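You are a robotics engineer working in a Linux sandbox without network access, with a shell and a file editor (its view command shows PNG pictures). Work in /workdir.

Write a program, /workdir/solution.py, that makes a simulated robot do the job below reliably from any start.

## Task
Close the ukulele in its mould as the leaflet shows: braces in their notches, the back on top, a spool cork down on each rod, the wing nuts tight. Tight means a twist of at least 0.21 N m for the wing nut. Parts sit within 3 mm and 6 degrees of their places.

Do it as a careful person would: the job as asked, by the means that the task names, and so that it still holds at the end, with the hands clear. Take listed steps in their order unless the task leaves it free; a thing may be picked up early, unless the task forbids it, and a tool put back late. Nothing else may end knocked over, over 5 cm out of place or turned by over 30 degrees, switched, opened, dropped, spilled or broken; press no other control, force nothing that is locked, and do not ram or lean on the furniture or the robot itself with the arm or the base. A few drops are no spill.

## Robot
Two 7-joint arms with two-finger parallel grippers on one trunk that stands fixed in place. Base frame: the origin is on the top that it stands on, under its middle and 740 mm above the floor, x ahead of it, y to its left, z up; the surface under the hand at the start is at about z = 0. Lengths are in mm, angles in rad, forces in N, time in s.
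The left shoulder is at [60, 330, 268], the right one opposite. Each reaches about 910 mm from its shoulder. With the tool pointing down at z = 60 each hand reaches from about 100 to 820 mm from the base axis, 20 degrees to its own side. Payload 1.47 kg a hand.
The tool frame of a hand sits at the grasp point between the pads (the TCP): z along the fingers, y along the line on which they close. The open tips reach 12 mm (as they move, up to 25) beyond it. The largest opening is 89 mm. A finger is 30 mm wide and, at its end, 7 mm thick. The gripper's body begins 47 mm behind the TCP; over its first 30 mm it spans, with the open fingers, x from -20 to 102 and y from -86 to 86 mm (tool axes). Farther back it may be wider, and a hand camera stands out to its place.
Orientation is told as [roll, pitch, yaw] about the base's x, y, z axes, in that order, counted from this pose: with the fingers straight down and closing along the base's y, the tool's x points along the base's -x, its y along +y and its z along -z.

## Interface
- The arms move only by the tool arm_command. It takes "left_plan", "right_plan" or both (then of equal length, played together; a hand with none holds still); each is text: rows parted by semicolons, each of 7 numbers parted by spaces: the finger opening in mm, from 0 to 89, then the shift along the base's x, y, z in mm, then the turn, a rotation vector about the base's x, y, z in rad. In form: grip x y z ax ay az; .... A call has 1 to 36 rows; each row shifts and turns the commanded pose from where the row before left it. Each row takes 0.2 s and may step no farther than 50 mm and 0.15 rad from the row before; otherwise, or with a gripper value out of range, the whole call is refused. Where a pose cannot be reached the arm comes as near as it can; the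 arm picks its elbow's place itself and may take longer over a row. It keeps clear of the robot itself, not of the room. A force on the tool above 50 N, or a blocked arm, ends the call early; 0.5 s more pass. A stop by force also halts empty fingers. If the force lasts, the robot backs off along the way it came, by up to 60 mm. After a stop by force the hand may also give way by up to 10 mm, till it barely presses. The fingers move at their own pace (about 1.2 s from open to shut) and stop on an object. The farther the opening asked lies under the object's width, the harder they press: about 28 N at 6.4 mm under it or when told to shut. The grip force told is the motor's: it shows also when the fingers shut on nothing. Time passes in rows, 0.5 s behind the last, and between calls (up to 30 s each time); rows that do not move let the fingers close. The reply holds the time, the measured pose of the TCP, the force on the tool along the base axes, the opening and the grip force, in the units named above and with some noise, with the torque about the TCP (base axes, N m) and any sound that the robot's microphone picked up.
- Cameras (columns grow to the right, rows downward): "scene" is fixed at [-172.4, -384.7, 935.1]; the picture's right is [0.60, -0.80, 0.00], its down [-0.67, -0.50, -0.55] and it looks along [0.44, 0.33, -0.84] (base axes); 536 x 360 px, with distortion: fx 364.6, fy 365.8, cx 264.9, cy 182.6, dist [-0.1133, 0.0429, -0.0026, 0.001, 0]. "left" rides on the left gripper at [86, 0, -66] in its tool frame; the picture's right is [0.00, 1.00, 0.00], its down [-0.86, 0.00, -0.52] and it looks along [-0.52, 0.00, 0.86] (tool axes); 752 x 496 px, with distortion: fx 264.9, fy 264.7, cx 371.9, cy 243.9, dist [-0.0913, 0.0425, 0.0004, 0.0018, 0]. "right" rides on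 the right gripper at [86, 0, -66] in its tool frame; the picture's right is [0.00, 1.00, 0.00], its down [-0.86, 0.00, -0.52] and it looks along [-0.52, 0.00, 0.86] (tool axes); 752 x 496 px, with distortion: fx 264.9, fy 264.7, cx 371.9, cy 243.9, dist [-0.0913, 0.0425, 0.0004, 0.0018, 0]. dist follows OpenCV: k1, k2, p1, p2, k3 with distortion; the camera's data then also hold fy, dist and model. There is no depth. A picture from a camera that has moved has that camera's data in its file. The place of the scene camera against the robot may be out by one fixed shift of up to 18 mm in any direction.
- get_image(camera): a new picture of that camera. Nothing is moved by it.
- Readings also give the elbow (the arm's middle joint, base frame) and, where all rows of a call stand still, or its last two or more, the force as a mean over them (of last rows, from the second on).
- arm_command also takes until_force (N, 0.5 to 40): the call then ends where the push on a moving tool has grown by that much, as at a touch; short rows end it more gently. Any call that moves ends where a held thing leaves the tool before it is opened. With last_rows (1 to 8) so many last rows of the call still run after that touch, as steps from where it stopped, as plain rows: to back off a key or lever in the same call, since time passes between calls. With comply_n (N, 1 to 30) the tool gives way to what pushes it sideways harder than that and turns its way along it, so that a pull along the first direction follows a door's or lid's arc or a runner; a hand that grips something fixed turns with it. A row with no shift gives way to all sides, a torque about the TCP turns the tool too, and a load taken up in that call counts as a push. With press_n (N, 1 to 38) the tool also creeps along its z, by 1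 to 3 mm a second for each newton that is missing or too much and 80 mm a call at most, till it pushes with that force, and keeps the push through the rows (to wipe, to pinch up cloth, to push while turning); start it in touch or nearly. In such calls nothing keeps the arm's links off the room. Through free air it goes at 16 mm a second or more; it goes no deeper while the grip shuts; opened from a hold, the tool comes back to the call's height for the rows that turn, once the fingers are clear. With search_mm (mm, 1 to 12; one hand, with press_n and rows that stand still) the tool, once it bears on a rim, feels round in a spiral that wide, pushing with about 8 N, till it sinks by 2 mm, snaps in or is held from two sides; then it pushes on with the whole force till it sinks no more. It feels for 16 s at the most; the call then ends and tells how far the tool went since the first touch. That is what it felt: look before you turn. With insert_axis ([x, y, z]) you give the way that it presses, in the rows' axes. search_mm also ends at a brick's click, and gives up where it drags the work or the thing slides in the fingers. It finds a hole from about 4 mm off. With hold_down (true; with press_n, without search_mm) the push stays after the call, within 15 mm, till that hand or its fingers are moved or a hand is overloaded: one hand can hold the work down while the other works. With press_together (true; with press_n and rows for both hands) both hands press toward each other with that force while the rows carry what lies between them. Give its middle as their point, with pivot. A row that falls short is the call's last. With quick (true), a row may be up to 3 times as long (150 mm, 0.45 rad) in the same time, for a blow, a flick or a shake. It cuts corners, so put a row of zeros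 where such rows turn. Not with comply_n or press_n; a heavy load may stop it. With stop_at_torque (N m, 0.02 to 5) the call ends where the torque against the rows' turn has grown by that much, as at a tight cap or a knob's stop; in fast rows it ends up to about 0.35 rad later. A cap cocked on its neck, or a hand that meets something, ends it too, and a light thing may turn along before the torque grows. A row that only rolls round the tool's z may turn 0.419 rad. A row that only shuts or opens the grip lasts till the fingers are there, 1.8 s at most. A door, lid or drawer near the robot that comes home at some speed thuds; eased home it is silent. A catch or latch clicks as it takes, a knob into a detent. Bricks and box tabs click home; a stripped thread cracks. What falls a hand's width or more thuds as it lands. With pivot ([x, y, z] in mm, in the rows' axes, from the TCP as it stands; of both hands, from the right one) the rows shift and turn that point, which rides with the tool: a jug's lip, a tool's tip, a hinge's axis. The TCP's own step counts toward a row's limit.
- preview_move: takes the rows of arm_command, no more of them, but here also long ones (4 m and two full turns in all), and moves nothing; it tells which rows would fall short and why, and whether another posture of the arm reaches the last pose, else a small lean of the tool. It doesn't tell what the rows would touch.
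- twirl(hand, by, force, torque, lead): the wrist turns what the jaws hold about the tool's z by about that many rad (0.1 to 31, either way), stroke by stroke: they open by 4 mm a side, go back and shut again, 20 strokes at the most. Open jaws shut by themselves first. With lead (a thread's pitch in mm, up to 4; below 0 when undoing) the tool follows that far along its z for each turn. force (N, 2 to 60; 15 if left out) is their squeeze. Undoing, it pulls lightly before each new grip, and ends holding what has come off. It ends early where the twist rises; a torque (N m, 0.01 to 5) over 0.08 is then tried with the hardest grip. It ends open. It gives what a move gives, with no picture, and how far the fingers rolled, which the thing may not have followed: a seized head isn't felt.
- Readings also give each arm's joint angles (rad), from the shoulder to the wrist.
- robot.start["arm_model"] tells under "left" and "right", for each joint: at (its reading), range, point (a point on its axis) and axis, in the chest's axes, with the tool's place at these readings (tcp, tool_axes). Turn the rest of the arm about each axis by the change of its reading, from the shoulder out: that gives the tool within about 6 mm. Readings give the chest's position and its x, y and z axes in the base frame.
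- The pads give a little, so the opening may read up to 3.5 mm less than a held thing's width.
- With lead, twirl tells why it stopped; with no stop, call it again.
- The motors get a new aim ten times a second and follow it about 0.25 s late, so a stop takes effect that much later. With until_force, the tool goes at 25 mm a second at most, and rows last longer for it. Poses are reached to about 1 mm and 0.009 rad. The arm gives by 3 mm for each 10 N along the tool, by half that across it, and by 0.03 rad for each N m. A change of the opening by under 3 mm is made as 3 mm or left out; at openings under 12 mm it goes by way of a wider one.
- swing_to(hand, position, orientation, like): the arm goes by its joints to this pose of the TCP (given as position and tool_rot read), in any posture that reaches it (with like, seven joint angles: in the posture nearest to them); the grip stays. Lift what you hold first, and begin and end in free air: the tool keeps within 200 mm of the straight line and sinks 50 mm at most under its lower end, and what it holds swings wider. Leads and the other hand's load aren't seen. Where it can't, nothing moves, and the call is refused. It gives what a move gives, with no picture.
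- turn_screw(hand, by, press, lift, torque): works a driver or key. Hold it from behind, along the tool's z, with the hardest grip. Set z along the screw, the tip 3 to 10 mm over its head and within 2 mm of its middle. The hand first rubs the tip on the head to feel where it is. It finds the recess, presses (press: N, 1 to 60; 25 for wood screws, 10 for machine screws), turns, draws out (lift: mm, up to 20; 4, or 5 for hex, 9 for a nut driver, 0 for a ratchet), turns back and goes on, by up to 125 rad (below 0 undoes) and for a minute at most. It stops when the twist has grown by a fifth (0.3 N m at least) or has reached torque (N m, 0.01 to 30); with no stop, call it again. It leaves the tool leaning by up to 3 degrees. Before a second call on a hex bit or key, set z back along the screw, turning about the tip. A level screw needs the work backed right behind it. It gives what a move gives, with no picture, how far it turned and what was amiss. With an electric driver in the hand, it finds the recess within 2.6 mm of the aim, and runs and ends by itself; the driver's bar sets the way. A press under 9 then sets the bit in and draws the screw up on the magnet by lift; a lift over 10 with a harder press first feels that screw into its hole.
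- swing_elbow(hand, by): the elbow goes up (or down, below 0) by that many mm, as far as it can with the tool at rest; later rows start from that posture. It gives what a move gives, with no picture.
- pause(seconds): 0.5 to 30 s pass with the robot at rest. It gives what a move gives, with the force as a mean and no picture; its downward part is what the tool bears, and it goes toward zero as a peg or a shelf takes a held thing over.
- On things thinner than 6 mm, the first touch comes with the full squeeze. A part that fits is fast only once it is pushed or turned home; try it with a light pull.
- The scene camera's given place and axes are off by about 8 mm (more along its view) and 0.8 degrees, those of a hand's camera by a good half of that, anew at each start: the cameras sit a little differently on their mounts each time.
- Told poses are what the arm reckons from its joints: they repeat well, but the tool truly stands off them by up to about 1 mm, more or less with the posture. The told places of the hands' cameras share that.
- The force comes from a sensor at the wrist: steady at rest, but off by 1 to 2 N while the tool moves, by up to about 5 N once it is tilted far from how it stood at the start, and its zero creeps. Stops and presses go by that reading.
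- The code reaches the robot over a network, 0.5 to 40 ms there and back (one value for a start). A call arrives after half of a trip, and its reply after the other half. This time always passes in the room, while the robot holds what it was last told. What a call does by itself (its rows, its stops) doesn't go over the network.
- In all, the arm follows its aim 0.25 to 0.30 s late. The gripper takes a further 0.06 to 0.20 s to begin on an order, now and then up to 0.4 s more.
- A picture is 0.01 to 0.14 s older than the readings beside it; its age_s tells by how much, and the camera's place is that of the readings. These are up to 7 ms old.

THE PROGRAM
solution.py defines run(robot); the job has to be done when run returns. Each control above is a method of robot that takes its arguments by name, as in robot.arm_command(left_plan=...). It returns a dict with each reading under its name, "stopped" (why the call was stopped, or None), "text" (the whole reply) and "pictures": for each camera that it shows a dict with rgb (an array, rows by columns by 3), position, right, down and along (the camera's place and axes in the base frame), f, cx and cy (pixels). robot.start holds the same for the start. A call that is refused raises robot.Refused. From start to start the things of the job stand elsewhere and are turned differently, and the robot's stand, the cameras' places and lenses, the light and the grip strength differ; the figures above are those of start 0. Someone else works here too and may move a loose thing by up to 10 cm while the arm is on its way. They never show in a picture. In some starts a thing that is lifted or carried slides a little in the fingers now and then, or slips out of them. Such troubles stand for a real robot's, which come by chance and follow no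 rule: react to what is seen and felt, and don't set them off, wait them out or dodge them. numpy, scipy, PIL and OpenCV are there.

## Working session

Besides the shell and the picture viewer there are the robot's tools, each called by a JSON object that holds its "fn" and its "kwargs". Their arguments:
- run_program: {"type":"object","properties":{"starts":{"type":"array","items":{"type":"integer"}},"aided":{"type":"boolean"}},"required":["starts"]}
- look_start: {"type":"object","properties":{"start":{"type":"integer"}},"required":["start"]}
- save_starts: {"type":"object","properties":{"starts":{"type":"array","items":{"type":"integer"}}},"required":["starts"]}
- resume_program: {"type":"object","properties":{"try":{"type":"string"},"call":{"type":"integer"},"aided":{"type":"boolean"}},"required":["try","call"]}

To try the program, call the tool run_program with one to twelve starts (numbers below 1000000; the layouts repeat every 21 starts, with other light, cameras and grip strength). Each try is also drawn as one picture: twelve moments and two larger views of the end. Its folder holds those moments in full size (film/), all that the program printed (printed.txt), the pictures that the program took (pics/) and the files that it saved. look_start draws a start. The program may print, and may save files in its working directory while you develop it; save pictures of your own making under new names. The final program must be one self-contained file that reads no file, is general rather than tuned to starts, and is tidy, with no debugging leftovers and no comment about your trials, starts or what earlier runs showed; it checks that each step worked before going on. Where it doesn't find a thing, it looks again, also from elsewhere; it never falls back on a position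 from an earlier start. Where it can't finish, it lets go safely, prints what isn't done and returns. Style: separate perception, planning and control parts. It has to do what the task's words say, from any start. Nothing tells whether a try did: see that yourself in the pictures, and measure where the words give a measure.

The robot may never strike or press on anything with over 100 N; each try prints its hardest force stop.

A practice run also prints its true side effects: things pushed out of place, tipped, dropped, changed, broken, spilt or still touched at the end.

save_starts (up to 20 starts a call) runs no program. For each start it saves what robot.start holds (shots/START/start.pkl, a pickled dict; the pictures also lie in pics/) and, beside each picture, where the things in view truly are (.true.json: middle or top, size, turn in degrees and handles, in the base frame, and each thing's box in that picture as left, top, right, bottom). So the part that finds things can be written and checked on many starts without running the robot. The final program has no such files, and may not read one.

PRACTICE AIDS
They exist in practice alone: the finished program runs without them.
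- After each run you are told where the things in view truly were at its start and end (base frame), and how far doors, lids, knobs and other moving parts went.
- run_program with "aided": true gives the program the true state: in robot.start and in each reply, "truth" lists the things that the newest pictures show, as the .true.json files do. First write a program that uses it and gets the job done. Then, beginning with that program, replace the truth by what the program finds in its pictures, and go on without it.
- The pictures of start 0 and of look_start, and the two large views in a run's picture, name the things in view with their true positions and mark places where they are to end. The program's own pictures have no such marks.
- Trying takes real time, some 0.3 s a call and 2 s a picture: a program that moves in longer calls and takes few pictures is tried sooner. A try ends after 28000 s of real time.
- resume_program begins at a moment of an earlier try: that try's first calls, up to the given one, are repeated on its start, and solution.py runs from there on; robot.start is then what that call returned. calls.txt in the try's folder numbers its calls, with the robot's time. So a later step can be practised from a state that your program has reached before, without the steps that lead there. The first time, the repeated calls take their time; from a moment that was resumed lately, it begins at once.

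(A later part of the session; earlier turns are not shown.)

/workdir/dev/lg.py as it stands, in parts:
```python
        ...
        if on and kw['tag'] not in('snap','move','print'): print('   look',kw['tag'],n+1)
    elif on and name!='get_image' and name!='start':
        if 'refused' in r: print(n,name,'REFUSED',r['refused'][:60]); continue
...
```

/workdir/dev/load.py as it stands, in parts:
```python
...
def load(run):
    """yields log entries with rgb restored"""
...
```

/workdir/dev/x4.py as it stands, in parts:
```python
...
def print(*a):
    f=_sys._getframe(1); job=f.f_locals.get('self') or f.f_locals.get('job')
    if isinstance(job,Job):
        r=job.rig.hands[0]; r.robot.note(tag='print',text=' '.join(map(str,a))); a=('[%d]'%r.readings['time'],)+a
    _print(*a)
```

View /workdir/runs/028_start103/film.png

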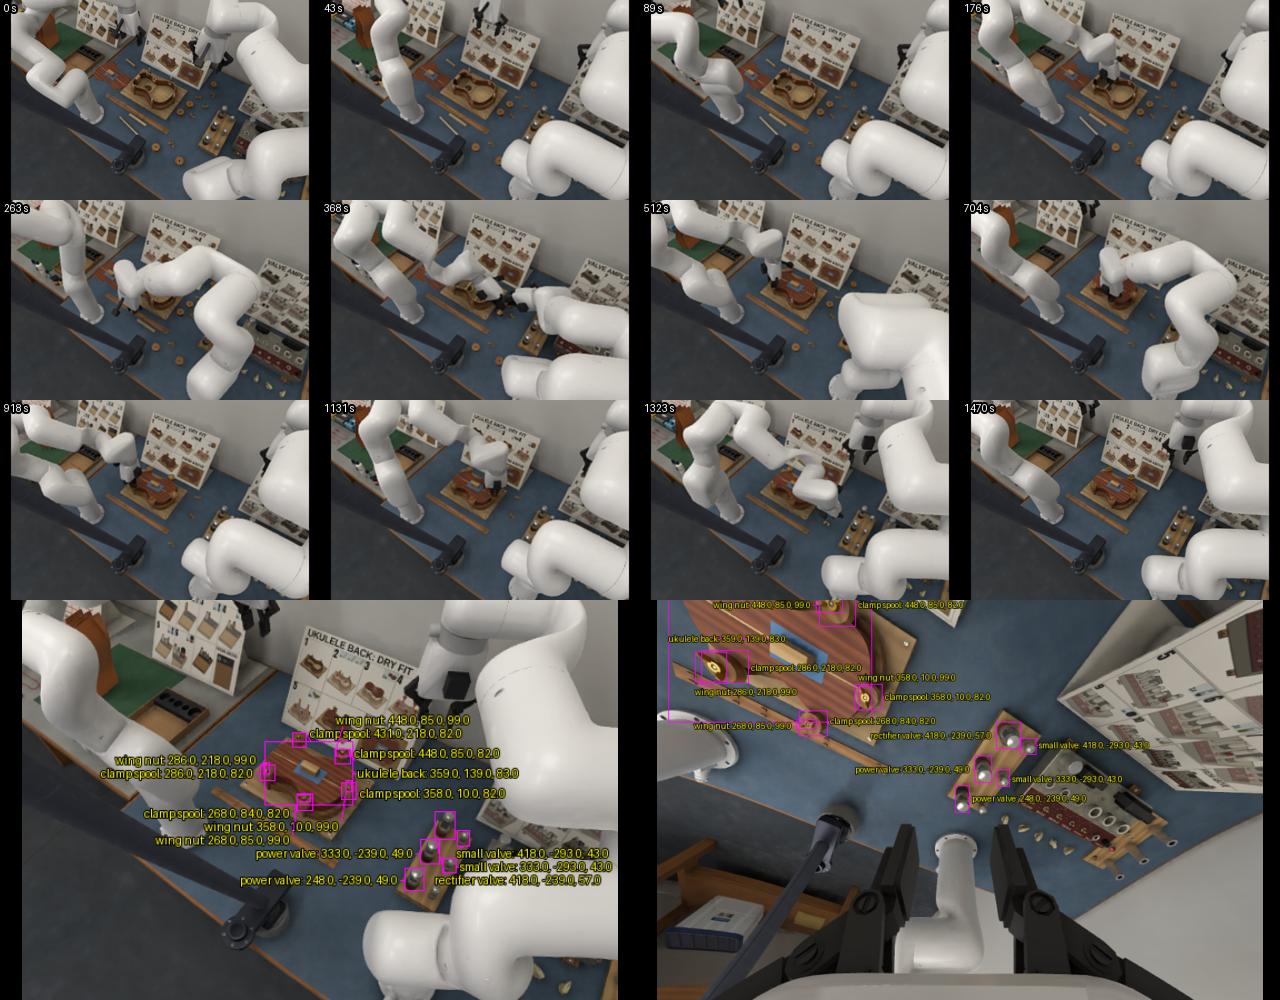

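```bash
cd /workdir && export OMP_NUM_THREADS=1 OPENBLAS_NUM_THREADS=1 && cat > dev/ok.py <<'E'
"""ok.py RUNPREFIX: last true poses of the parts, relative to the mould"""
import sys,pickle,glob,numpy as np
for d in sorted(glob.glob(f'/workdir/runs/{sys.argv[1]}*')):
    L=pickle.load(open(d+'/log.pkl','rb')); last={}; t=0
    M=[l[1]['snap']['mould'] for l in L if l[0]=='note' and l[1].get('tag')=='snap'][-1]; my=round((M[1,3]-40)/50)*50+40
    for name,kw,r,_ in L:
        t=r.get('time',t); tr=r.get('truth')
        if not tr: continue
        for th in (tr['things'] if isinstance(tr,dict) else tr):
            c=np.array(th.get('centre',(0,0,0)))-(0,my,0)
            if 'brace' in th['name'] or 'back' in th['name']: last[th['name']]=(c,th,t)
            elif 'nut' in th['name'] and c[2]>90: last['nut%d,%d'%(round(c[0]/40),round(c[1]/40))]=(c,th,t)
    print(d[-8:],'mould',M[:3,3].round(1),' | '.join('%s %s %s'%(k[:3],np.round(c,1).tolist() if 'nut' not in k else round(c[2],1),th.get('turn_degrees',th.get('yaw',''))) for k,(c,th,t) in sorted(last.items())))
print(th)
E
python3 dev/ok.py 028; cat src/30_things.py | sed -n '95,154p'
```

```text
start102 mould [358.2  40.    0. ] bra [198.0, 8.0, 4.0] -90.0 | lon [359.0, -59.0, 63.0] 90.0 | mid [357.0, 75.0, 63.0] -90.0 | nut 218.0 1.0 | nut 97.0 154.0 | nut 99.0 120.0 | nut 99.0 4.0 | nut 99.0 82.0 | nut 103.0 154.0 | nut 99.0 98.0 | nut 105.0 -178.0 | nut 161.0 62.0 | nut 97.0 -140.0 | nut 163.0 139.0 | nut 198.0 -99.0 | nut 191.0 106.0 | nut 97.0 -126.0 | nut 97.0 26.0 | nut 99.0 -52.0 | nut 97.0 -76.0 | nut 99.0 -176.0 | nut 99.0 -60.0 | nut 101.0 -60.0 | nut 164.0 73.0 | nut 96.0 -120.0 | nut 99.0 -53.0 | nut 156.0 89.0 | nut 155.0 86.0 | sho [357.0, 22.0, 63.0] 90.0 | uku [358.0, 0.0, 83.0] -90.0
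start103 mould [358.  140.4   0. ] bra [198.0, 8.0, 4.0] -90.0 | lon [357.0, -60.0, 63.0] -90.0 | mid [359.0, 75.0, 63.0] -90.0 | nut 99.0 -54.0 | nut 97.0 118.0 | nut 99.0 38.0 | nut 96.0 112.0 | nut 158.0 77.0 | nut 182.0 106.0 | nut 198.0 -57.0 | nut 169.0 -157.0 | nut 239.0 -156.0 | nut 97.0 -142.0 | nut 99.0 60.0 | nut 97.0 -100.0 | nut 99.0 134.0 | nut 99.0 -106.0 | nut 96.0 -92.0 | nut 99.0 40.0 | nut 134.0 -48.0 | nut 99.0 -60.0 | nut 99.0 39.0 | nut 96.0 77.0 | nut 100.0 -47.0 | sho [359.0, 22.0, 63.0] 90.0 | uku [359.0, -1.0, 83.0] -90.0
start104 mould [358.7  39.2   0. ] bra [198.0, 7.0, 4.0] -90.0 | lon [358.0, -60.0, 63.0] -90.0 | mid [358.0, 75.0, 63.0] 90.0 | nut 97.0 -32.0 | nut 98.0 179.0 | nut 99.0 -82.0 | nut 132.0 77.0 | nut 172.0 162.0 | nut 99.0 -82.0 | nut 136.0 79.0 | nut 189.0 29.0 | nut 214.0 154.0 | nut 99.0 61.0 | nut 97.0 99.0 | nut 161.0 -176.0 | nut 183.0 118.0 | nut 99.0 -56.0 | nut 99.0 -175.0 | nut 232.0 38.0 | nut 135.0 48.0 | nut 99.0 -120.0 | nut 101.0 -120.0 | nut 99.0 -57.0 | nut 96.0 -70.0 | sho [359.0, 22.0, 63.0] 90.0 | uku [359.0, 0.0, 83.0] -90.0
_start85 mould [358.5  39.9   0. ] bra [216.0, 23.0, 4.0] -86.0 | lon [358.0, -60.0, 63.0] -90.0 | mid [357.0, 75.0, 63.0] 90.0 | nut 97.0 -162.0 | nut 99.0 -162.0 | nut 97.0 58.0 | nut 97.0 -123.0 | nut 99.0 -142.0 | nut 234.0 -70.0 | nut 345.0 7.0 | nut 183.0 43.0 | nut 158.0 164.0 | nut 99.0 57.0 | nut 99.0 34.0 | nut 406.0 8.0 | nut 96.0 43.0 | nut 96.0 70.0 | nut 99.0 -24.0 | nut 196.0 -150.0 | nut 99.0 5.0 | nut 97.0 80.0 | nut 97.0 -55.0 | nut 99.0 3.0 | nut 214.0 31.0 | nut 99.0 126.0 | sho [358.0, 22.0, 63.0] -90.0 | uku [359.0, 0.0, 83.0] -90.0
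_start90 mould [357.8  40.3   0. ] bra [198.0, 8.0, 4.0] -90.0 | lon [357.0, -60.0, 63.0] -90.0 | mid [359.0, 75.0, 63.0] 90.0 | nut 99.0 -122.0 | nut 128.0 7.0 | nut 121.0 -64.0 | nut 97.0 51.0 | nut 99.0 -172.0 | nut 99.0 -143.0 | nut 174.0 95.0 | nut 97.0 164.0 | nut 187.0 80.0 | nut 95.0 110.0 | nut 135.0 -84.0 | nut 96.0 -86.0 | nut 124.0 -174.0 | nut 97.0 45.0 | nut 99.0 127.0 | nut 131.0 -101.0 | nut 99.0 4.0 | nut 176.0 119.0 | nut 212.0 54.0 | nut 220.0 148.0 | nut 98.0 -60.0 | nut 99.0 -149.0 | nut 101.0 -147.0 | nut 99.0 -82.0 | sho [357.0, 22.0, 63.0] 90.0 | uku [359.0, 0.0, 83.0] -90.0
_start92 mould [358.2  39.3   0. ] bra [195.0, -13.0, 4.0] -91.0 | lon [358.0, -59.0, 63.0] -90.0 | mid [357.0, 75.0, 63.0] -90.0 | nut 97.0 98.0 | nut 115.0 -179.0 | nut 96.0 122.0 | nut 99.0 96.0 | nut 99.0 88.0 | nut 99.0 -143.0 | nut 97.0 -10.0 | nut 135.0 -71.0 | nut 228.0 9.0 | nut 308.0 -58.0 | nut 97.0 126.0 | nut 216.0 157.0 | nut 151.0 -148.0 | nut 99.0 125.0 | nut 97.0 2.0 | nut 99.0 5.0 | nut 99.0 -148.0 | nut 99.0 131.0 | nut 99.0 -119.0 | sho [358.0, 22.0, 63.0] 90.0 | uku [358.0, 0.0, 83.0] -90.0
_start96 mould [358.  340.2   0. ] bra [198.0, 8.0, 4.0] -90.0 | lon [359.0, -60.0, 63.0] 90.0 | mid [359.0, 75.0, 63.0] 90.0 | nut 116.0 -2.0 | nut 98.0 92.0 | nut 99.0 37.0 | nut 213.0 30.0 | nut 99.0 -83.0 | nut 97.0 -58.0 | nut 194.0 76.0 | nut 177.0 -10.0 | nut 97.0 -37.0 | nut 95.0 18.0 | nut 99.0 -90.0 | nut 101.0 -88.0 | nut 99.0 120.0 | nut 99.0 -92.0 | nut 97.0 85.0 | nut 98.0 95.0 | nut 118.0 108.0 | nut 99.0 68.0 | nut 99.0 67.0 | nut 96.0 -152.0 | nut 98.0 61.0 | nut 99.0 4.0 | sho [357.0, 22.0, 63.0] 90.0 | uku [358.0, 1.0, 83.0] -90.0
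_start98 mould [358.  489.9   0. ] bra [197.0, 8.0, 4.0] -90.0 | lon [359.0, -60.0, 63.0] -90.0 | mid [357.0, 75.0, 63.0] 90.0 | nut 95.0 -99.0 | nut 192.0 -155.0 | nut 99.0 96.0 | nut 290.0 68.0 | nut 99.0 -53.0 | nut 201.0 89.0 | nut 99.0 89.0 | nut 96.0 -101.0 | nut 173.0 140.0 | nut 98.0 29.0 | nut 97.0 -140.0 | nut 97.0 176.0 | nut 99.0 -71.0 | nut 138.0 139.0 | nut 98.0 -30.0 | nut 99.0 102.0 | nut 97.0 58.0 | nut 99.0 99.0 | nut 163.0 19.0 | nut 164.0 167.0 | nut 99.0 89.0 | nut 238.0 -70.0 | nut 99.0 -114.0 | nut 205.0 -73.0 | nut 99.0 120.0 | nut 101.0 118.0 | sho [359.0, 22.0, 63.0] -90.0 | uku [358.0, 0.0, 83.0] -90.0
{'name': 'spares board', 'centre': [333.0, -405.0, 10.0], 'size': [100.0, 230.0, 20.0], 'yaw': -90.0, 'tilt': 0, 'foot_top_z': [0.0, 20.0]}
    return shift(z=-carry(T, cylinder(6.5, 0, 8.3))[:, 2].min()) @ T


HANDLE = corners((-11, 11), (-33.5, 16.5), (2.5, 27))
BRACES = [brace('long brace', 149), brace('middle brace', 113), brace('short brace', 87)]
BACK = Kind('back', Shape([], WARM, [(body_line(4, 2.5), RED)], [HANDLE]),
            ((0.6, 1.5), (-0.3, -0.06), (-1, 0.5)), [shift()])
SPOOL = Kind('spool', Shape([cylinder(19, -9, 9)], WARM, [(circle(3.6, 9)[::-1], -BRIGHT), (circle(3.6, -9), -BRIGHT)]),
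             ((0.78, 1.4), (-0.05, 0.11), (-0.7, 0.7)),
             [shift(z=9), shift(z=18.5) @ turn(X, math.pi / 2)], (0, 0.1), 5)
NUT = Kind('wing nut', Shape([cylinder(6.5, 0, 8.3), wing(1), wing(-1)], (WARM + YELLOW) / 2),
           ((0.55, 2), (0.11, 0.6), (-1, 2)),
           [shift()] + [nut_on_its_side(*angles) for angles in ((90, 0), (121, 0), (90, 19), (90, -19))],
           (0.03, 0, 0.02, 0.02, 0.02), 5)
UPRIGHT, LYING, TIPPED = range(3)  # a tipped nut rests on both wing tips; in its last two rests it has rolled onto one
BRACE_REST = Kind('brace rest', Shape([corners((-207.5, 207.5), (-13, 13), (0, 4))], WARM, [],
                                      [corners((-190, 190), (-10.5, 10.5), (4, 8))]),
                  ((0.7, 1.4), (-0.06, 0.1), (-0.3, 0.7)), [shift()])


@dataclass(eq=False)
class Part:
    """A part that was seen: where, in which of its rests, how surely (0 to 1), and how a look from close by went."""
    kind: Kind
    pose: np.ndarray
    rest: int = 0
    belief: float = 0.0
    examined: bool = False
    hard_to_see: bool = False

    @property
    def points(self):
        return carry(self.pose, self.kind.points)

    @property
    def spot(self):
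        """The frame on the top under it, with x along the part's own x."""
        return self.pose @ inverse(self.kind.rests[self.rest])


@dataclass(eq=False)
class Seat:
    """Where a part belongs, in the mould's frame; the turns that it may have there; and how far
    above that place it begins to enter."""
    kind: Kind
    pose: np.ndarray
    yaws: np.ndarray
    entry: float
    part: Part = None
    done: bool = False


def seats_by_step():
    any_yaw = np.radians(range(0, 360, 30))
    return [[Seat(kind, shift(0, y, 63.5), np.radians((0, 180)), 13) for kind, y in zip(BRACES, (-59.7, 74.6, 21.6))],
            [Seat(BACK, shift(z=70.3), np.zeros(1), 27)],
            [Seat(SPOOL, shift(*rod, 82), any_yaw, 24) for rod in RODS],
            [Seat(NUT, shift(*rod, ROD_TIP), any_yaw, 0) for rod in RODS]]
```

```bash
cd /workdir && python3 - <<'E'
import glob,json,collections,pickle
C=collections.Counter()
for d in glob.glob('runs/01[0-3]_start*')+glob.glob('runs/028*'):
    L=pickle.load(open(d+'/log.pkl','rb'))
    for name,kw,r,_ in L:
        tr=r.get('truth')
        if tr:
            for th in (tr['things'] if isinstance(tr,dict) else tr):
                if 'spool' in th['name'] and th['centre'][2]<25: C[round(th['tilt']/10)*10]+=1; ex=th
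print(C,ex)
E
ls v | head -80; cat dev/see.py | cut -c1-200; python3 dev/lg.py 028_start90 | sed -n '1,22p'
```

```text
a.png
b.png
bz.png
c.png
cal22.pkl
cal23.pkl
cal24.pkl
cal25.pkl
cal26.pkl
cal27.pkl
cal28.pkl
cal29.pkl
cal30.pkl
cal31.pkl
cal32.pkl
cal33.pkl
cal34.pkl
cal35.pkl
cal36.pkl
cal37.pkl
cal38.pkl
cal39.pkl
cal40.pkl
cal41.pkl
cal42.pkl
det22.pkl
det23.pkl
det24.pkl
det25.pkl
det26.pkl
det27.pkl
det28.pkl
det29.pkl
det30.pkl
det31.pkl
det32.pkl
det33.pkl
det34.pkl
det35.pkl
det36.pkl
det37.pkl
det38.pkl
det39.pkl
det40.pkl
det41.pkl
det42.pkl
hm29.png
hm30.png
hm35.png
hm38.png
hm39.png
hm41.png
is1.png
m.png
map0.png
map14.png
map19.png
map8.png
p1a.txt
p1b.txt
pa.txt
pb.txt
sc0.png
sc12.png
sc18.png
sc6.png
see.png
st29.pkl
st35.pkl
"""see.py RUN t0 t1 [tag] [scale]: sheet of the pictures between two times, with the part's outline"""
import sys; sys.path.insert(0,'dev')
from cl import *
run=glob.glob(f'runs/{sys.argv[1]}*')[-1][5:]; t0,t1=map(float,sys.argv[2:4]); tag=sys.argv[4].split(',') if len(sys.argv)>4 and sys.argv[4]!='-' else None; sc=int(sys.argv[5]) if len(sys.argv)>5 else
for r in [r for r in recs(run,tag) if t0<=r.t<=t1][:12]:
    p=r.pic(); it=[(r.part.kind.shape,r.part.pose)] if r.part and not r.held else [(r.held.kind.shape,r.pose@r.held.pose)] if r.held else []
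    im=overlay(S,p,it,sc)[:440*sc]
    if sc>1 and it:
        u,v=(p.project(S.place(it[0][1])[None])[0]*sc).astype(int); im=cv2.copyMakeBorder(im,220,220,260,260,0)[max(v,0):max(v,0)+440,max(u,0):max(u,0)+520]
    im=im.copy(); cv2.putText(im,'%.0f %s %s'%(r.t,r.cam,r.tag),(5,20),0,.6,(0,255,255),2); ims.append(im)
sheet(ims,min(len(ims),2 if sc==1 else 3),'v/see.png')
122 snap0 wing nut1 [494 114] r c18.4 carry
179 snap1 middle brace0 [ 261 -182] l c2.1 seat
216 snap2 long brace0 [196  55] l c2.2 seat
236 snap3 short brace0 [194 328] r c9.8 carry
265 snap4 short brace0 [ 308 -200] l c0.8 seat
288 snap5 back0 [375 310] l c1.4 seat
302 snap6 back0 [427 345] l c0.9 seat
328 snap7 spool0 [ 558 -312] r c0.7 seat
366   !! Trying again: the spool gives way in the fingers
380 snap8 spool0 [ 407 -244] r c0.6 seat
404 snap9 spool0 [ 417 -167] r c0.9 seat
434 snap10 spool0 [ 308 -200] r c1.5 seat
465 snap11 spool0 [  83 -207] l c2.8 seat
525   !! Trying again: the spool does not go into its place
541 snap12 spool0 [408 310] l c0.6 seat
561 snap13 spool0 [83 20] r c4.5 seat
604 snap14 wing nut1 [ 208 -198] l c6.1 stand
634 snap15 wing nut0 [318 300] r c1.1 seat
781 snap16 wing nut2 [124  74] r c9.0 stand
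793 snap17 wing nut4 [120  80] r c6.2 stand
823 snap18 wing nut0 [408 310] l c0.6 seat
960 snap19 wing nut1 [ 540 -235] r c12.7 standTraceback (most recent call last):
  File "<stdin>", line 4, in <module>
FileNotFoundError: [Errno 2] No such file or directory: 'runs/012_start30/log.pkl'
```

```bash
cd /workdir && export OMP_NUM_THREADS=1 OPENBLAS_NUM_THREADS=1 && python3 - <<'E'
import glob,json,collections,pickle
C=collections.Counter()
for f in glob.glob('runs/01[0-3]_start*/log.pkl')+glob.glob('runs/028*/log.pkl'):
    L=pickle.load(open(f,'rb'))
    for name,kw,r,_ in L:
        tr=r.get('truth')
        if tr:
            for th in (tr['things'] if isinstance(tr,dict) else tr):
                if 'spool' in th['name'] and th['centre'][2]<25: C[round(th['tilt']/10)*10]+=1; ex=th
print(C,ex)
E
python3 dev/lg.py 028_start90 328 381 | cut -c1-170; python3 dev/see.py 028_start90 328 380 - 2
```

```text
Counter({0: 21043}) {'name': 'clamp spool', 'centre': [81.0, 21.0, 9.0], 'size': [36.0, 38.0, 18.0], 'yaw': 94.0, 'tilt': 0, 'foot_top_z': [0.0, 18.0]}
329.2 r arm 1 g55 d[0. 0. 0.] a0.00  -> [ 439.4 -329.9  397.8] y-3.14 o54.7 F[ 0.   0.3 -0.1] Tz0.00 
331.6 r swi  -> [ 536.8 -340.6  339.1] y1.65 o54.7 F[-0.1  0.2  0.3] Tz0.00 
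333.4 r swi  -> [ 558.  -312.6  118.5] y0.78 o54.7 F[ 0.1  0.2 -0.1] Tz0.00 
   look come_down 185
334.5 r arm 2 g55 d[ -0.8   0.1 -46.6] a-0.00  -> [ 556.7 -311.8   72.3] y0.78 o54.7 F[0.  0.1 0.1] Tz0.01 
   look come_down 187
337.1 r arm 9 g55 d[ -0.4  -0.  -41.9] a0.01 until=4 -> [ 556.6 -311.6   29.6] y0.79 o54.7 F[0.  0.2 0.1] Tz0.01 
338.9 r arm 1 g0 d[0. 0. 0.] a0.00  -> [ 556.5 -311.9   29.8] y0.79 o37.8 F[-0.1  0.3  0.3] Tz0.01 
340.4 r arm 4 g0 d[ 0.  0. 90.] a0.00  -> [ 556.6 -311.7  120.3] y0.79 o37.8 F[ 0.2  0.1 -0.2] Tz0.00 
   look pick 191
344.1 l swi  -> [439.7 330.3 398.1] y3.14 o44.2 F[ 0.2  0.2 -0.2] Tz0.00 
346.0 r swi  -> [266.5 -14.8 191.6] y2.09 o37.8 F[-0.1  0.2 -0.1] Tz0.00 
346.9 r arm 2 g0 d[ -1.    0.6 -39.4] a-0.00  -> [265.7 -14.8 151.9] y2.09 o37.8 F[-0.1  0.2  0. ] Tz0.00 
   look come_over_seat 195
350.2 r arm 22 g0 d[  0.1  -0.2 -53.8] a0.00 until=3.5 -> [266.4 -14.2 124.6] y2.09 o37.8 F[ 0.3  0.2 -0.1] Tz0.00  the force on the tool changed by as much as was asked;
360.2 r arm 3 g0 d[0. 0. 0.] a0.00 press=9 searc=5 inser=[0, 0, -1] -> [265.7 -12.8 100.4] y2.08 o35.8 F[0.5 0.  0.4] Tz0.01  it sank and bears again, or is held from two
361.2 r arm 2 g0 d[ 0.5 -1.9 30.6] a0.01  -> [266.1 -15.2 131.2] y2.09 o35.8 F[ 0.1  0.1 -0.3] Tz0.00 
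364.3 r arm 14 g0 d[ -0.6   1.  -33. ] a0.00 until=3.5 -> [265.8 -13.6 105.2] y2.09 o35.8 F[ 0.6  0.6 -0.8] Tz0.01  the force on the tool changed by as much as was asked;
366.1 r arm 6 g0 d[ 0.   0.  -7.3] a0.00 until=7 -> [265.9 -13.7 100.4] y2.09 o35.8 F[-1.5 -1.7  5.2] Tz0.00 
366   !! Trying again: the spool gives way in the fingers
367.6 r pau  -> [266.  -13.6 100.4] y2.09 o35.8 F[-1.5 -1.5  5.1] Tz0.00 
370.7 r arm 7 g0 d[ 0.4  0.1 62.4] a-0.00 until=15 -> [266.  -13.9 160.6] y2.09 o35.8 F[-0.4  0.2 -0.2] Tz0.00 
372.9 r swi  -> [ 307.8 -199.9  118.4] y2.62 o35.8 F[ 0.   0.2 -0.1] Tz0.00 
373.9 r arm 2 g0 d[ -0.8   0.1 -58.6] a-0.00  -> [ 306.5 -199.6   59.4] y2.62 o35.8 F[-0.2  0.2  0. ] Tz0.01 
377.8 r arm 16 g0 d[  0.   0. -36.] a0.00 until=2.5 -> [ 307.5 -199.2   27.7] y2.62 o35.8 F[0.1 0.3 0.3] Tz0.00  the force on the tool changed by as much as was asked; th
378.9 r arm 1 g55 d[0. 0. 0.] a0.00  -> [ 307.5 -199.2   27.7] y2.62 o55.7 F[0.1 0.3 0.2] Tz0.01 
380.4 r arm 4 g55 d[ 0.  0. 90.] a0.00  -> [ 306.  -199.4  117.1] y2.62 o55.7 F[ 0.   0.2 -0.1] Tz0.00 
380 snap8 spool0 [ 407 -244] r c0.6 seat
```

```bash
cd /workdir && export OMP_NUM_THREADS=1 OPENBLAS_NUM_THREADS=1 && python3 dev/lg.py 028_start90 474 526 | cut -c1-150; python3 dev/see.py 028_start90 465 525 - 3
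```

```text
474.9 l swi  -> [ 106.7 -183.3  114. ] y-2.34 o55.0 F[-0.2  0.3  0. ] Tz0.01 
   look come_down 257
476.0 l arm 2 g55 d[-13.  -13.5 -43.9] a-0.00  -> [  93.8 -196.8   70.8] y-2.34 o55.0 F[-0.3  0.4  0.1] Tz0.02 
   look come_down 259Traceback (most recent call last):
  File "/workdir/dev/lg.py", line 19, in <module>
    print('%.1f %s %s %s -> %s y%.2f o%.1f F%s Tz%.2f %s'%(t,h[0],name[:3],s,np.array(r[h+'_position']),r[h+'_tool_rot'][2],r[h+'_opening'],np.array(r[h+'_contact_force']),r[h+'_ft_torque'][2],(r['stopped'] or '').split(':')[-1][:60]))
                                                                                      ~^^^^^^^^^^^^^^^
KeyError: 'left_position'
```

```bash
cd /workdir && cat src/52_check.py; sed -n '1,60p' src/30_things.py
```

```text
# ======================================================================================
# Perception: closer looks
# ======================================================================================

def shows_enough(picture, part):
    return picture.shows(picture.project(part.points)).mean() > 0.3


def seen_again(part, pictures, floor):
    """A lying part as close pictures show it, or None if it has gone.

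    A nut may well lie otherwise than thought, and a brace elsewhere along its length."""
    seen, here, least = refine(refine(replace(part), pictures[:1], floor), pictures, floor), place(part.spot), 0.35
    if part.kind is NUT:
        for other in find_parts(NUT, pictures, around(here, 45, 1), floor, here[2]):
            refine(other, pictures, floor, (3, 2, 2))
            if norm(place(other.spot) - here) < 25 and other.belief > seen.belief + 0.02:
                seen = other
    elif part.kind in BRACES:
        rest, least = part.kind.rests[part.rest], 0.6
        spot = brace_at(seen.spot, pictures, 2 * place(rest)[2], [part.kind], 0.8)[1]
        other = refine(replace(part, pose=spot @ rest), pictures, floor)
        if other.belief > seen.belief - 0.03:
            seen = other
    return seen if seen.belief > least and agreement(part.kind.shape, pictures[-1], seen.pose) > 0.3 else None


def in_fingers(held, picture):
    """The held part as a picture shows it; it may have slid and swivelled between the pads."""
    pads = shift(z=finger_reach(picture.opening) - 5)
    from_tool = inverse(picture.camera.mount)

    def slid(start, v):
        return pads @ twist((v[0], v[1], v[2], 0, v[3], 0)) @ inverse(pads) @ start

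    def found_from(x):
        start = shift(x) @ held.pose
        T = slid(start, fit(held.kind.shape, [picture], lambda v, p: from_tool @ slid(start, v),
                            (2, 0.2, 0.5, 0.012), (10, 7, 5, 3, 3)))
        return replace(held, pose=T, belief=agreement(held.kind.shape, picture, picture.pose @ from_tool @ T))

    return max(map(found_from, (0, -3, 3, -7, 7)), key=lambda part: part.belief - norm(place(part.pose) - place(held.pose)) / 100)


def in_seat(part, picture):
    """Whether a picture bears out that a part sits about where it was put. A notch that is left empty shows dark."""
    values = fit(part.kind.shape, [picture], lambda v, p: inverse(p.pose) @ part.pose @ twist(v),
                 (0.7, 0.7, 0.5, 0.003, 0.003, 0.01), (4, 3, 2))
    T = part.pose @ twist(values)
    if part.kind not in BRACES:
        return agreement(part.kind.shape, picture, T) > 0.5
    top = np.linspace(-X, X, 60) * (part.kind.length / 2 - 4) + 6.5 * Z
    pixels = picture.project(carry(T, top))
    light = picture.colours(pixels)[:, 1]
    return picture.shows(pixels).all() and light.min() > np.median(light) - 0.6 and agreement(part.kind.shape, picture, T) > 0.3


# ======================================================================================
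# Models: the mould and the parts
# ======================================================================================

# Weights on the logarithms of red, green and blue.
WARM = np.array([1.0, 0.0, -1.0])
YELLOW = np.array([-0.7, 2.8, -2.1])
OLIVE = np.array([-1.6, 4.0, -2.4])
RED = np.array([2.0, -2.0, 0.0])
BRIGHT = np.array([0.0, 1.0, 0.0])


@dataclass
class Shape:
    """What a thing shows: convex solids, and closed flat lines (clockwise from above), each with
    the tint in which its inside stands out. Covers are solids that only hide the others."""
    solids: list
    tint: np.ndarray
    lines: list = field(default_factory=list)
    covers: list = field(default_factory=list)


def fingers(opening):
    """The ends of the fingers in the tool frame, with the rest of them as covers."""
    end = np.vstack([corners((-15.7, 15.7), (0.7, 6.9), (-1.9, -18)), corners((-13.8, 13.8), (0.15,), (-1, -22))])
    rest = corners((-20, 20), (-4, 14), (-19, -40))
    end, rest = ([(solid + (0, opening / 2, finger_reach(opening))) * (1, side, 1) for side in (1, -1)]
                 for solid in (end, rest))
    return Shape(end, -BRIGHT, covers=rest)


def body_line(outward, z):
    """The ukulele's outline, so far outside its lining; y points to the neck."""
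    degrees = [0, 12, 22, 30, 38, 46, 54, 62, 70, 78, 88, 100, 112, 122, 132, 142, 154, 166, 180]
    radii = [116.8, 117.1, 115.6, 109.3, 95.7, 75.6, 59.7, 52.4, 49.2, 48.4, 50.1, 56.7, 72.0, 88.7, 102.7,
             112.7, 117.1, 117.1, 116.8]
    a = np.arange(-180, 180, 3.0)
    radius = CubicSpline(degrees, radii, bc_type='clamped')(abs(a))
    line = np.stack([radius * np.sin(np.radians(a)), radius * np.cos(np.radians(a)), np.full(len(a), z)], -1)
    return line + outward * np.cross(Z, unit(np.roll(line, -1, 0) - np.roll(line, 1, 0)))


def cylinder(radius, low, high):
    return np.vstack([circle(radius, low), circle(radius, high)])


def wing(side):
    profile = [(6.5, 1.8), (10.7, 3.3), (16.3, 10), (16.3, 15), (12.8, 16.8), (8.8, 15), (5.5, 8.5)]
    return np.array([(side * x, y, z) for x, z in profile for y in (-1.3, 1.3)])


BOARD_TOP, BODY_FLOOR, RIM, ROD_TIP = 14.0, 16.0, 69.5, 97.0
BOARD = corners((-112, 112), (-155, 155), (0, BOARD_TOP))
RODS = np.array([(72.3, 78.3), (-72.3, 78.3), (90.7, -55.3), (-90.7, -55.3), (0, -131.2)])
MOULD_FITTINGS = ([(circle(8) + (*rod, 0), RIM) for rod in RODS] + [(circle(4) + (*rod, 0), ROD_TIP) for rod in RODS]
                  + [(np.array([(-18, a, 0), (-18, b, 0), (18, b, 0), (18, a, 0)]), RIM) for a, b in ((100, 116), (-116, -106))])
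MOULD = Shape([BOARD], WARM,
              [(body_line(0, RIM), BRIGHT), (circle(22, 16)[::-1] + (0, 41, 0), -BRIGHT)],
              [np.vstack([body_line(3, BOARD_TOP), body_line(3, RIM)])])
LEAFLET_GROUND, LEAFLET_SLOPE = corners((112, 300), (-265, 265), (0,)), 1.9
```

```bash
cd /workdir && export OMP_NUM_THREADS=1 OPENBLAS_NUM_THREADS=1 && sed -i "s/    elif on and name!='get_image' and name!='start':/    elif on and name=='preview_move': print('   preview',r['text'][:80])\n    elif on and name!='get_image' and name!='start':/" dev/lg.py && python3 dev/lg.py 028_start90 477 526 | cut -c1-140
```

```text
478.6 l arm 9 g55 d[-12.  -11.2 -38.5] a-0.12 until=4 -> [  81.2 -207.5   32.2] y-2.46 o55.0 F[-0.2  0.3  0.3] Tz0.01 
480.4 l arm 1 g0 d[0. 0. 0.] a0.00  -> [  81.3 -207.6   32.5] y-2.46 o37.8 F[-0.5  0.2  0.3] Tz0.02 
481.9 l arm 4 g0 d[24.3 25.2 82.9] a0.00  -> [ 106.6 -181.6  114.5] y-2.46 o37.8 F[-0.5  0.4 -0.2] Tz0.02 
   look pick 264
484.8 l swi  -> [266.4 -13.9 194.4] y2.09 o37.8 F[-0.3 -0.2 -0.1] Tz-0.02 
485.8 l arm 2 g0 d[ -0.3   0.6 -39.8] a-0.00  -> [265.9 -12.9 154.4] y2.09 o37.8 F[-0.3  0.   0.3] Tz-0.01 
   look come_over_seat 267
489.0 l arm 22 g0 d[ -0.1   0.  -53.9] a0.00 until=3.5 -> [266.2 -13.5 128.4] y2.09 o37.8 F[-0.2  0.2  0. ] Tz0.00  the force on the tool ch
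503.5 l arm 3 g0 d[0. 0. 0.] a0.00 press=9 searc=5 inser=[0, 0, -1] -> [268.1 -13.6 102.6] y2.10 o35.8 F[-0.9  0.1  1. ] Tz0.00  it sank and
504.5 l arm 2 g0 d[-2.2  0.5 31.2] a-0.00  -> [266.2 -12.6 133.3] y2.10 o35.8 F[-0.3  0.5 -0.2] Tz0.00 
506.1 l arm 14 g0 d[ -0.6   1.  -33. ] a0.00 until=3.5 -> [266.1 -13.  126.9] y2.10 o35.8 F[ 0.5 -0.6  0.3] Tz-0.01  the force on the tool c
510.4 l arm 3 g0 d[0. 0. 0.] a0.00 press=9 searc=5 inser=[0, 0, -1] -> [267.1 -13.6 102.7] y2.10 o35.8 F[-0.3 -0.3  0.7] Tz-0.02  it sank an
511.6 l arm 2 g0 d[-1.8  1.5 31.1] a-0.00  -> [265.  -12.2 133.4] y2.09 o35.8 F[-0.2 -0.1 -0.3] Tz0.01 
513.2 l arm 14 g0 d[  0.   -2.1 -33. ] a0.00 until=3.5 -> [265.9 -14.4 126.4] y2.09 o35.8 F[0.5 0.4 0. ] Tz0.01  the force on the tool chang
519.4 l arm 3 g0 d[0. 0. 0.] a0.00 press=9 searc=5 inser=[0, 0, -1] -> [266.7 -13.6 102.8] y2.09 o35.8 F[-0.1  0.3  0.9] Tz-0.01  it sank an
520.3 l arm 2 g0 d[-1.4 -0.6 31. ] a0.00  -> [264.8 -14.  133.7] y2.09 o35.8 F[-0.4  0.2  0. ] Tz-0.02 
523.9 l arm 14 g0 d[  1.8   1.  -33. ] a0.00 until=3.5 -> [266.7 -12.9 102.8] y2.09 o35.8 F[-0.2  0.4  0.9] Tz0.00  the force on the tool ch
524.9 l arm 2 g0 d[ 0.  0. 31.] a0.00  -> [266.8 -12.7 134. ] y2.09 o35.8 F[-0.4 -0.2  0.1] Tz-0.03 
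525   !! Trying again: the spool does not go into its place
```

View /workdir/v/see.png

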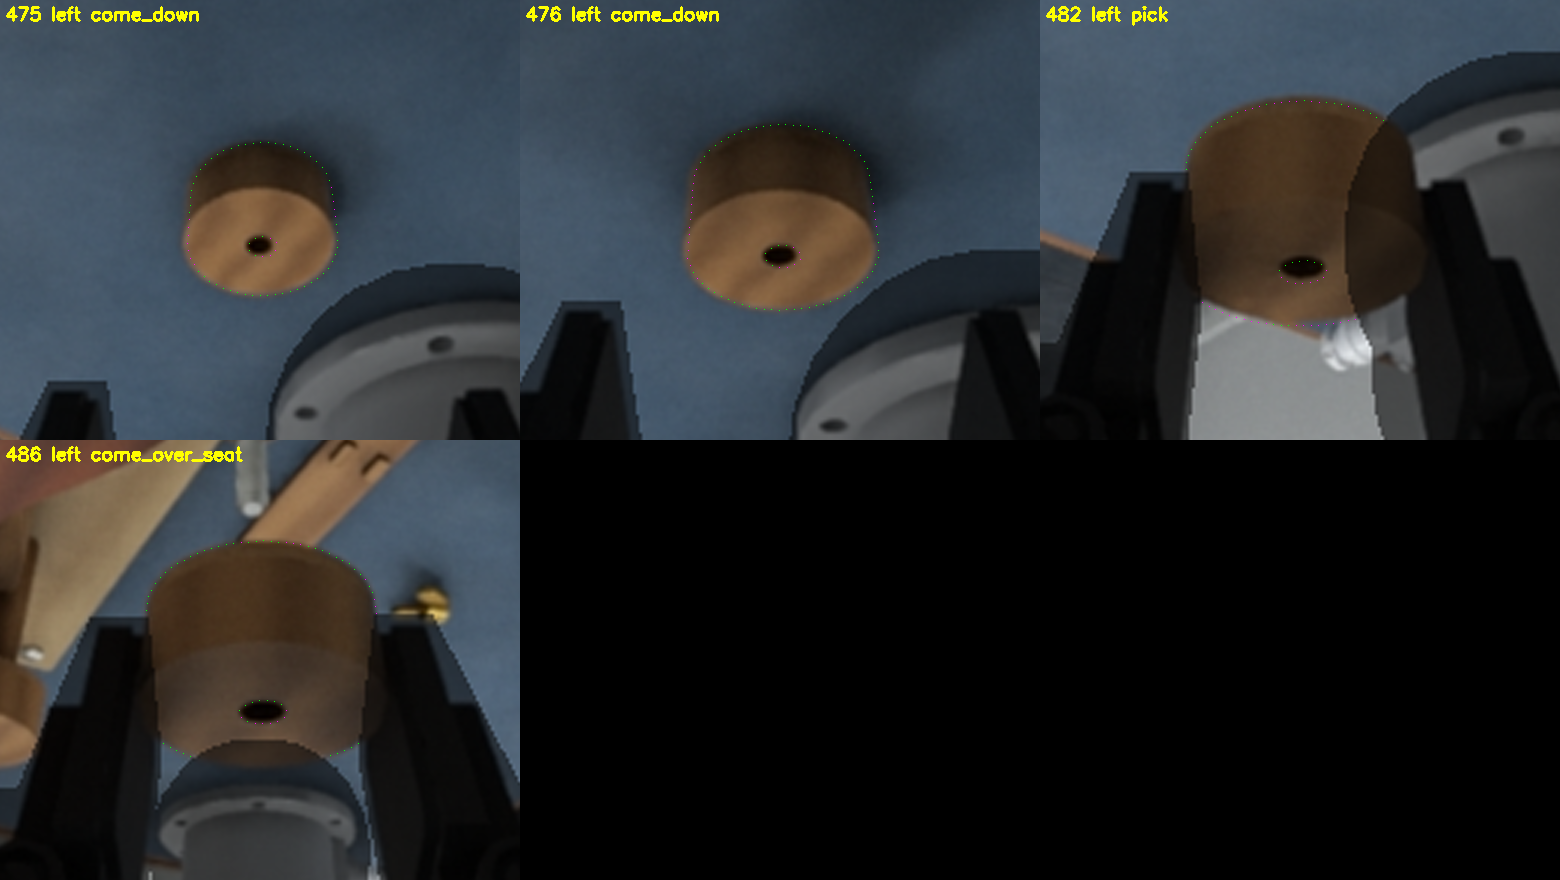

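```bash
cd /workdir && export OMP_NUM_THREADS=1 OPENBLAS_NUM_THREADS=1 && cat dev/slips.py | cut -c1-240; cat runs/0{15,17,19,20,21,24,28}*/printed.txt | grep -o -E "(Trying again|!!).*" | sed 's/Trying again: //; s/!! //' | cut -c1-70 | sort | uniq -c | sort -rn | head -40
```

```text
import sys,pickle,numpy as np,glob
np.set_printoptions(precision=0,suppress=True,linewidth=200)
for d in sorted(glob.glob('runs/01[5-9]*')+glob.glob('runs/02[014-9]*')+glob.glob('runs/0[3-9]*')):
    try: L=pickle.load(open(d+'/log.pkl','rb'))
    except Exception: continue
    st={}; what=''; mould=None; holds=0
    for name,kw,r,_ in L:
        if name=='note':
            if kw['tag']=='move': what=kw['what']
            if kw['tag']=='snap': mould=kw['snap']['mould'][:2,3]
            continue
        if name not in('arm_command','swing_to') or 'time' not in r: continue
        h=kw.get('hand') or ('left' if 'left_plan' in kw else 'right'); o=r[h+'_opening']; p=np.array(r[h+'_position']); g=float(kw[h+'_plan'].split()[0]) if name=='arm_command' else None
        if g==0 and h not in st and o>1.5: st[h]=[r['time'],p,0,p,o]
        elif h in st:
            if g: del st[h]
            elif o<1.5:
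                t0,p0,n,pl,o0=st.pop(h); print(d[5:],what[:22],'call %d %s dt %.1f'%(n+1,name[:3],r['time']-t0),'last',pl-p0,'now',p-p0,'to mould',None if mould is None else p[:2]-mould,(r['stopped'] or '')[-40:])
            else: st[h][2]+=1; st[h][3]=p
     41 no long brace that can be taken is to be seen
     32 the fingers missed the wing nut
     31 the left hand fell short: None
     28 no wing nut that can be taken is to be seen
     25 something is in the way at the short brace
     22 the wing nut has slipped out
     21 the long brace does not go into its place
     12 something is in the way at the wing nut
      9 the fingers missed the hub of the wing nut
      6 the middle brace does not go into its place
      3 the wing nut is not between the fingers
      3 the long brace does not slide on
      3 something is in the way at the long brace
      3 no way for the right arm [33, 89]
      3 no way for the left arm
      2 the wing nut has slipped out [0, 47]
      2 the spool does not go into its place
      2 the right hand fell short: None [26, 44]
      2 the middle brace has slipped out
      2 the long brace has slipped out
      2 the left hand fell short: None [47, 44]
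      2 the left hand fell short: None [26, 45]
      2 the left hand fell short: None [26, 35]
      2 the fingers missed the middle brace
      2 something is in the way at the middle brace
      1 the wing nut has slipped out [89, 0]
      1 the wing nut has slipped out [47, 0]
      1 the spool gives way in the fingers
      1 the short brace does not sit in the fingers as planned
      1 the right hand fell short: None [26, 45]
      1 the right hand fell short: None [26, 35]
      1 the right hand fell short: None
      1 the right arm was stopped: stopped (right hand): the force on the tool
      1 the left hand fell short: None [26, 44]
      1 the hands are in the way of each other
      1 the fingers missed the wing nut [47, 47]
      1 the fingers missed the wing nut [46, 89]
      1 the fingers missed the spool
      1 the fingers missed the long brace
      1 the fingers are not at the long brace as planned
```

```bash
cd /workdir && export OMP_NUM_THREADS=1 OPENBLAS_NUM_THREADS=1 && python3 dev/slips.py | cut -c1-150 | sed 's/last.*now/now/' | sed 's/to mould/m/'
```

```text
017_start44 wing nut0 [318 300] r  call 1 arm dt 1.6 now the measured one
017_start44 wing nut1 [ 574 -318]  call 3 swi dt 5.2 now the 
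017_start49 wing nut1 [111  -9] r  call 1 arm dt 1.0 now the measured one
017_start50 wing nut0 [358 310] l  call 1 arm dt 1.4 now the measured one
017_start50 wing nut0 [358 310] l  call 2 swi dt 3.9 now the measu
017_start50 wing nut1 [482 334] l  call 2 swi dt 3.4 now the measured
017_start50 wing nut1 [344 267] l  call 3 swi dt 8.0 now the measured
018_start54 wing nut1 [483 138] l  call 3 swi dt 5.8 now the measured 
019_start61 wing nut0 [308 410] l  call 1 arm dt 1.6 now the measured one
019_start64 long brace0 [240  24]  call 1 arm dt 1.6 now [ 0.  1. 90.] m [-128.  -46.] 
019_start76 wing nut4 [ 431 -186]  call 1 arm dt 1.2 now the measured one
019_start78 wing nut3 [376 251] l  call 2 swi dt 3.7 now the measured
019_start78 wing nut4 [372 268] l  call 2 swi dt 4.6 now the measured on
019_start78 wing nut3 [368 253] l  call 4 arm dt 8.5 now the measu
019_start79 wing nut0 [ 439 -116]  call 1 arm dt 1.1 now the measured one
019_start79 wing nut4 [399 424] l  call 1 arm dt 1.0 now the measured one
019_start80 middle brace0 [159 586 call 24 swi dt 37.2 now the m
019_start80 middle brace0 [ 78 664 call 23 swi dt 34.0 now th
019_start80 long brace0 [ 78 744]  call 1 arm dt 1.5 now the measured one
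019_start80 long brace0 [ 68 704]  call 25 arm dt 34.8 now the measure
021_start46 wing nut1 [ 126 -232]  call 1 arm dt 0.9 now the measured one
021_start46 wing nut4 [ 230 -135]  call 3 arm dt 6.2 now the measured one
021_start48 wing nut3 [103 -65] l  call 2 swi dt 3.2 now the measured one
021_start51 wing nut2 [ 570 -341]  call 1 arm dt 1.1 now the measured one
028_start102 wing nut1 [ 411 -233]  call 3 swi dt 6.0 now the me
028_start102 wing nut2 [ 485 -230]  call 1 arm dt 1.7 now the measured
028_start103 back0 [324 427] l c1.6 call 2 swi dt 2.4 now the meas
028_start103 wing nut0 [278 -80] l  call 1 arm dt 1.3 now the measured on
028_start103 wing nut0 [308 410] l  call 2 swi dt 4.4 now the measure
028_start96 wing nut3 [225 359] r  call 1 arm dt 1.5 now the measured one
028_start98 wing nut1 [406 294] l  call 3 swi dt 7.6 now the 
028_start98 wing nut1 [492 488] l  call 3 swi dt 6.2 now t
```

```bash
cd /workdir && export OMP_NUM_THREADS=1 OPENBLAS_NUM_THREADS=1 && python3 dev/lg.py 028_start103 | sed -n '1,14p'; python3 dev/lg.py 028_start103 305 322 | cut -c1-140;  python3 dev/lg.py 028_start103 418 427 | cut -c1-140; python3 dev/lg.py 028_start85 225 242 | cut -c1-140; python3 dev/lg.py 028_start104 195 207 | cut -c1-140; python3 dev/see.py 028_start104 195 207 - 1
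```

```text
106 snap0 long brace0 [113 122] r c1.1 seat
154 snap1 short brace0 [466 398] l c0.8 seat
191 snap2 long brace0 [114 122] r c1.1 seat
219 snap3 middle brace1 [169 110] r c19.9 slide
247 snap4 middle brace1 [167  49] r c14.4 pass
279 snap5 middle brace1 [167  56] r c13.8 pass
322   !! Trying again: the hands are in the way of each other
343 snap6 middle brace1 [118  50] r c12.3 pass
382 snap7 middle brace0 [448 380] l c1.6 seat
414 snap8 back0 [324 427] l c1.6 seat
426   !! Trying again: the back has slipped out
437 snap9 back0 [323 427] l c1.9 seat
461 snap10 spool0 [ 103 -182] l c1.0 seat
494 snap11 spool0 [328 -53] l c1.3 seat
305.1 l arm 1 g30 d[0. 0. 0.] a0.00  -> [-268.6  519.8  397.5] y-0.53 o29.9 F[ 0.4 -0.3  0.3] Tz0.00 
307.5 r swi  -> [197.1  75.5 240.8] y2.47 o12.8 F[-0.1  0.  -1.2] Tz0.00 
310.4 r swi  -> [344.7 -17.9 157.6] y-0.10 o12.8 F[-0.8  0.4 -1.5] Tz-0.11 
   look pass_on 155
311.2 r arm 1 g0 d[0.3 0.3 0.9] a0.00  -> [345.6 -17.4 157.5] y-0.10 o12.8 F[-0.8  0.4 -1.6] Tz-0.10 
313.9 l swi  -> [371.7 596.2 409.5] y-2.17 o29.9 F[ 0.1 -0.2  0.2] Tz0.01 
316.4 l swi  -> [298.8  71.9 211.8] y-3.14 o29.9 F[ 0.4 -0.5  0.5] Tz-0.04 
320.4 l arm 17 g30 d[ -0.3 -56.5 -57.9] a0.00 until=5 -> [300.   20.9 159.1] y-3.14 o29.9 F[ 0.3 -0.1  1.5] Tz0.02  the force on the tool ch
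321.5 l arm 3 g30 d[-0.2 50.9 51. ] a0.00  -> [298.6  71.8 210. ] y-3.14 o29.9 F[ 0.3 -0.4  0.5] Tz-0.03 
322   !! Trying again: the hands are in the way of each other
418.7 l swi  -> [324.7 435.4 162.3] y1.46 o44.0 F[ 0.3 -0.2 -0.1] Tz0.01 
   look come_down 225
419.9 l arm 3 g44 d[  0.   -0.  -89.2] a0.00  -> [324.6 435.3  73. ] y1.46 o44.0 F[0.1 0.1 0.1] Tz0.01 
   look come_down 227
422.3 l arm 9 g44 d[  0.5  -0.4 -40.6] a0.00 until=4 -> [324.8 434.7  31.7] y1.46 o44.0 F[-0.2 -0.1  0.5] Tz0.01 
423.7 l arm 1 g0 d[0. 0. 0.] a0.00  -> [324.8 434.6  31.8] y1.46 o22.0 F[ 0.4 -0.3  0.1] Tz0.01 
425.3 l arm 5 g0 d[  0.   0. 130.] a0.00  -> [324.3 434.7 162. ] y1.46 o22.0 F[-0.1 -0.1 -0.4] Tz0.01 
   look pick 231
426.1 l swi  -> [324.7 434.9 162.2] y1.46 o0.0 F[-0.2 -0.2  0.3] Tz0.01  the held thing left the tool; the commanded pose is now the
426   !! Trying again: the back has slipped out
226.2 r swi  -> [350.1  65.7 223.8] y-0.02 o41.9 F[-2.3  0.7 -1.2] Tz0.08 
   look view 123
226 snap4 long brace0 [240  24] r c10.8 slide
228.8 r arm 1 g0 d[0. 0. 0.] a0.00  -> [350.1  65.7 224.2] y-0.02 o0.0 F[-2.4  1.  -1.3] Tz0.12 
233.3 r swi  -> [227.3 -62.1 124. ] y3.13 o0.0 F[-0.1  0.6  0.4] Tz0.00 
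   look come_down 126
234.3 r arm 2 g0 d[ -0.7  -0.1 -47.6] a0.00  -> [226.6 -62.9  76.7] y3.13 o0.0 F[-0.2  0.4  0.5] Tz-0.01 
   look come_down 128
236.9 r arm 9 g0 d[  0.   0. -42.] a0.00 until=4 -> [226.5 -62.3  34.6] y3.13 o0.0 F[0.  0.7 0.5] Tz0.00 
238.9 r arm 19 g0 d[  1.3 200.    0. ] a0.00 until=8 -> [226.7 -37.9  36.6] y3.13 o0.0 F[-0.7  0.5  2.2] Tz0.01  the force on the tool chang
239.8 r arm 1 g0 d[-0. -2.  0.] a0.00  -> [226.7 -38.9  36.1] y3.13 o0.0 F[-1.  -0.8  5. ] Tz-0.01 
241.2 r arm 4 g0 d[ 0.  0. 90.] a0.00  -> [226.7 -39.9 124.4] y3.13 o0.0 F[0.  0.5 0.2] Tz0.00 
241   !! Trying again: the long brace does not slide on
197.7 r swi  -> [137.7 155.3 224.5] y2.25 o23.5 F[ 0.  -0.1 -0.2] Tz-0.02 
198.8 r swi  -> [134.9 235.2 118.9] y2.03 o23.5 F[ 0.7  0.1 -0.7] Tz0.01 
   look come_down 100
200.6 r arm 2 g24 d[  0.4   0.7 -46.7] a0.00  -> [134.6 235.4  72.7] y2.03 o23.5 F[ 0.  -0.2 -0.6] Tz-0.01 
   look come_down 102
   preview every row is in reach
203.1 r arm 9 g24 d[  1.1   0.3 -40.1] a-0.01 until=4 -> [135.9 235.6  33. ] y2.02 o23.5 F[ 0.1  0.  -0.1] Tz0.00 
204.4 r arm 1 g0 d[0. 0. 0.] a0.00  -> [135.9 235.6  32.9] y2.02 o6.7 F[ 0.3  0.1 -0.4] Tz0.00 
206.7 r arm 4 g0 d[ 0.  0. 90.] a0.00  -> [136.1 236.  122.2] y2.02 o6.7 F[ 0.2 -0.4 -0.5] Tz0.00 
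   look pick 107
207   !! Trying again: the short brace does not sit in the fingers as planned
```

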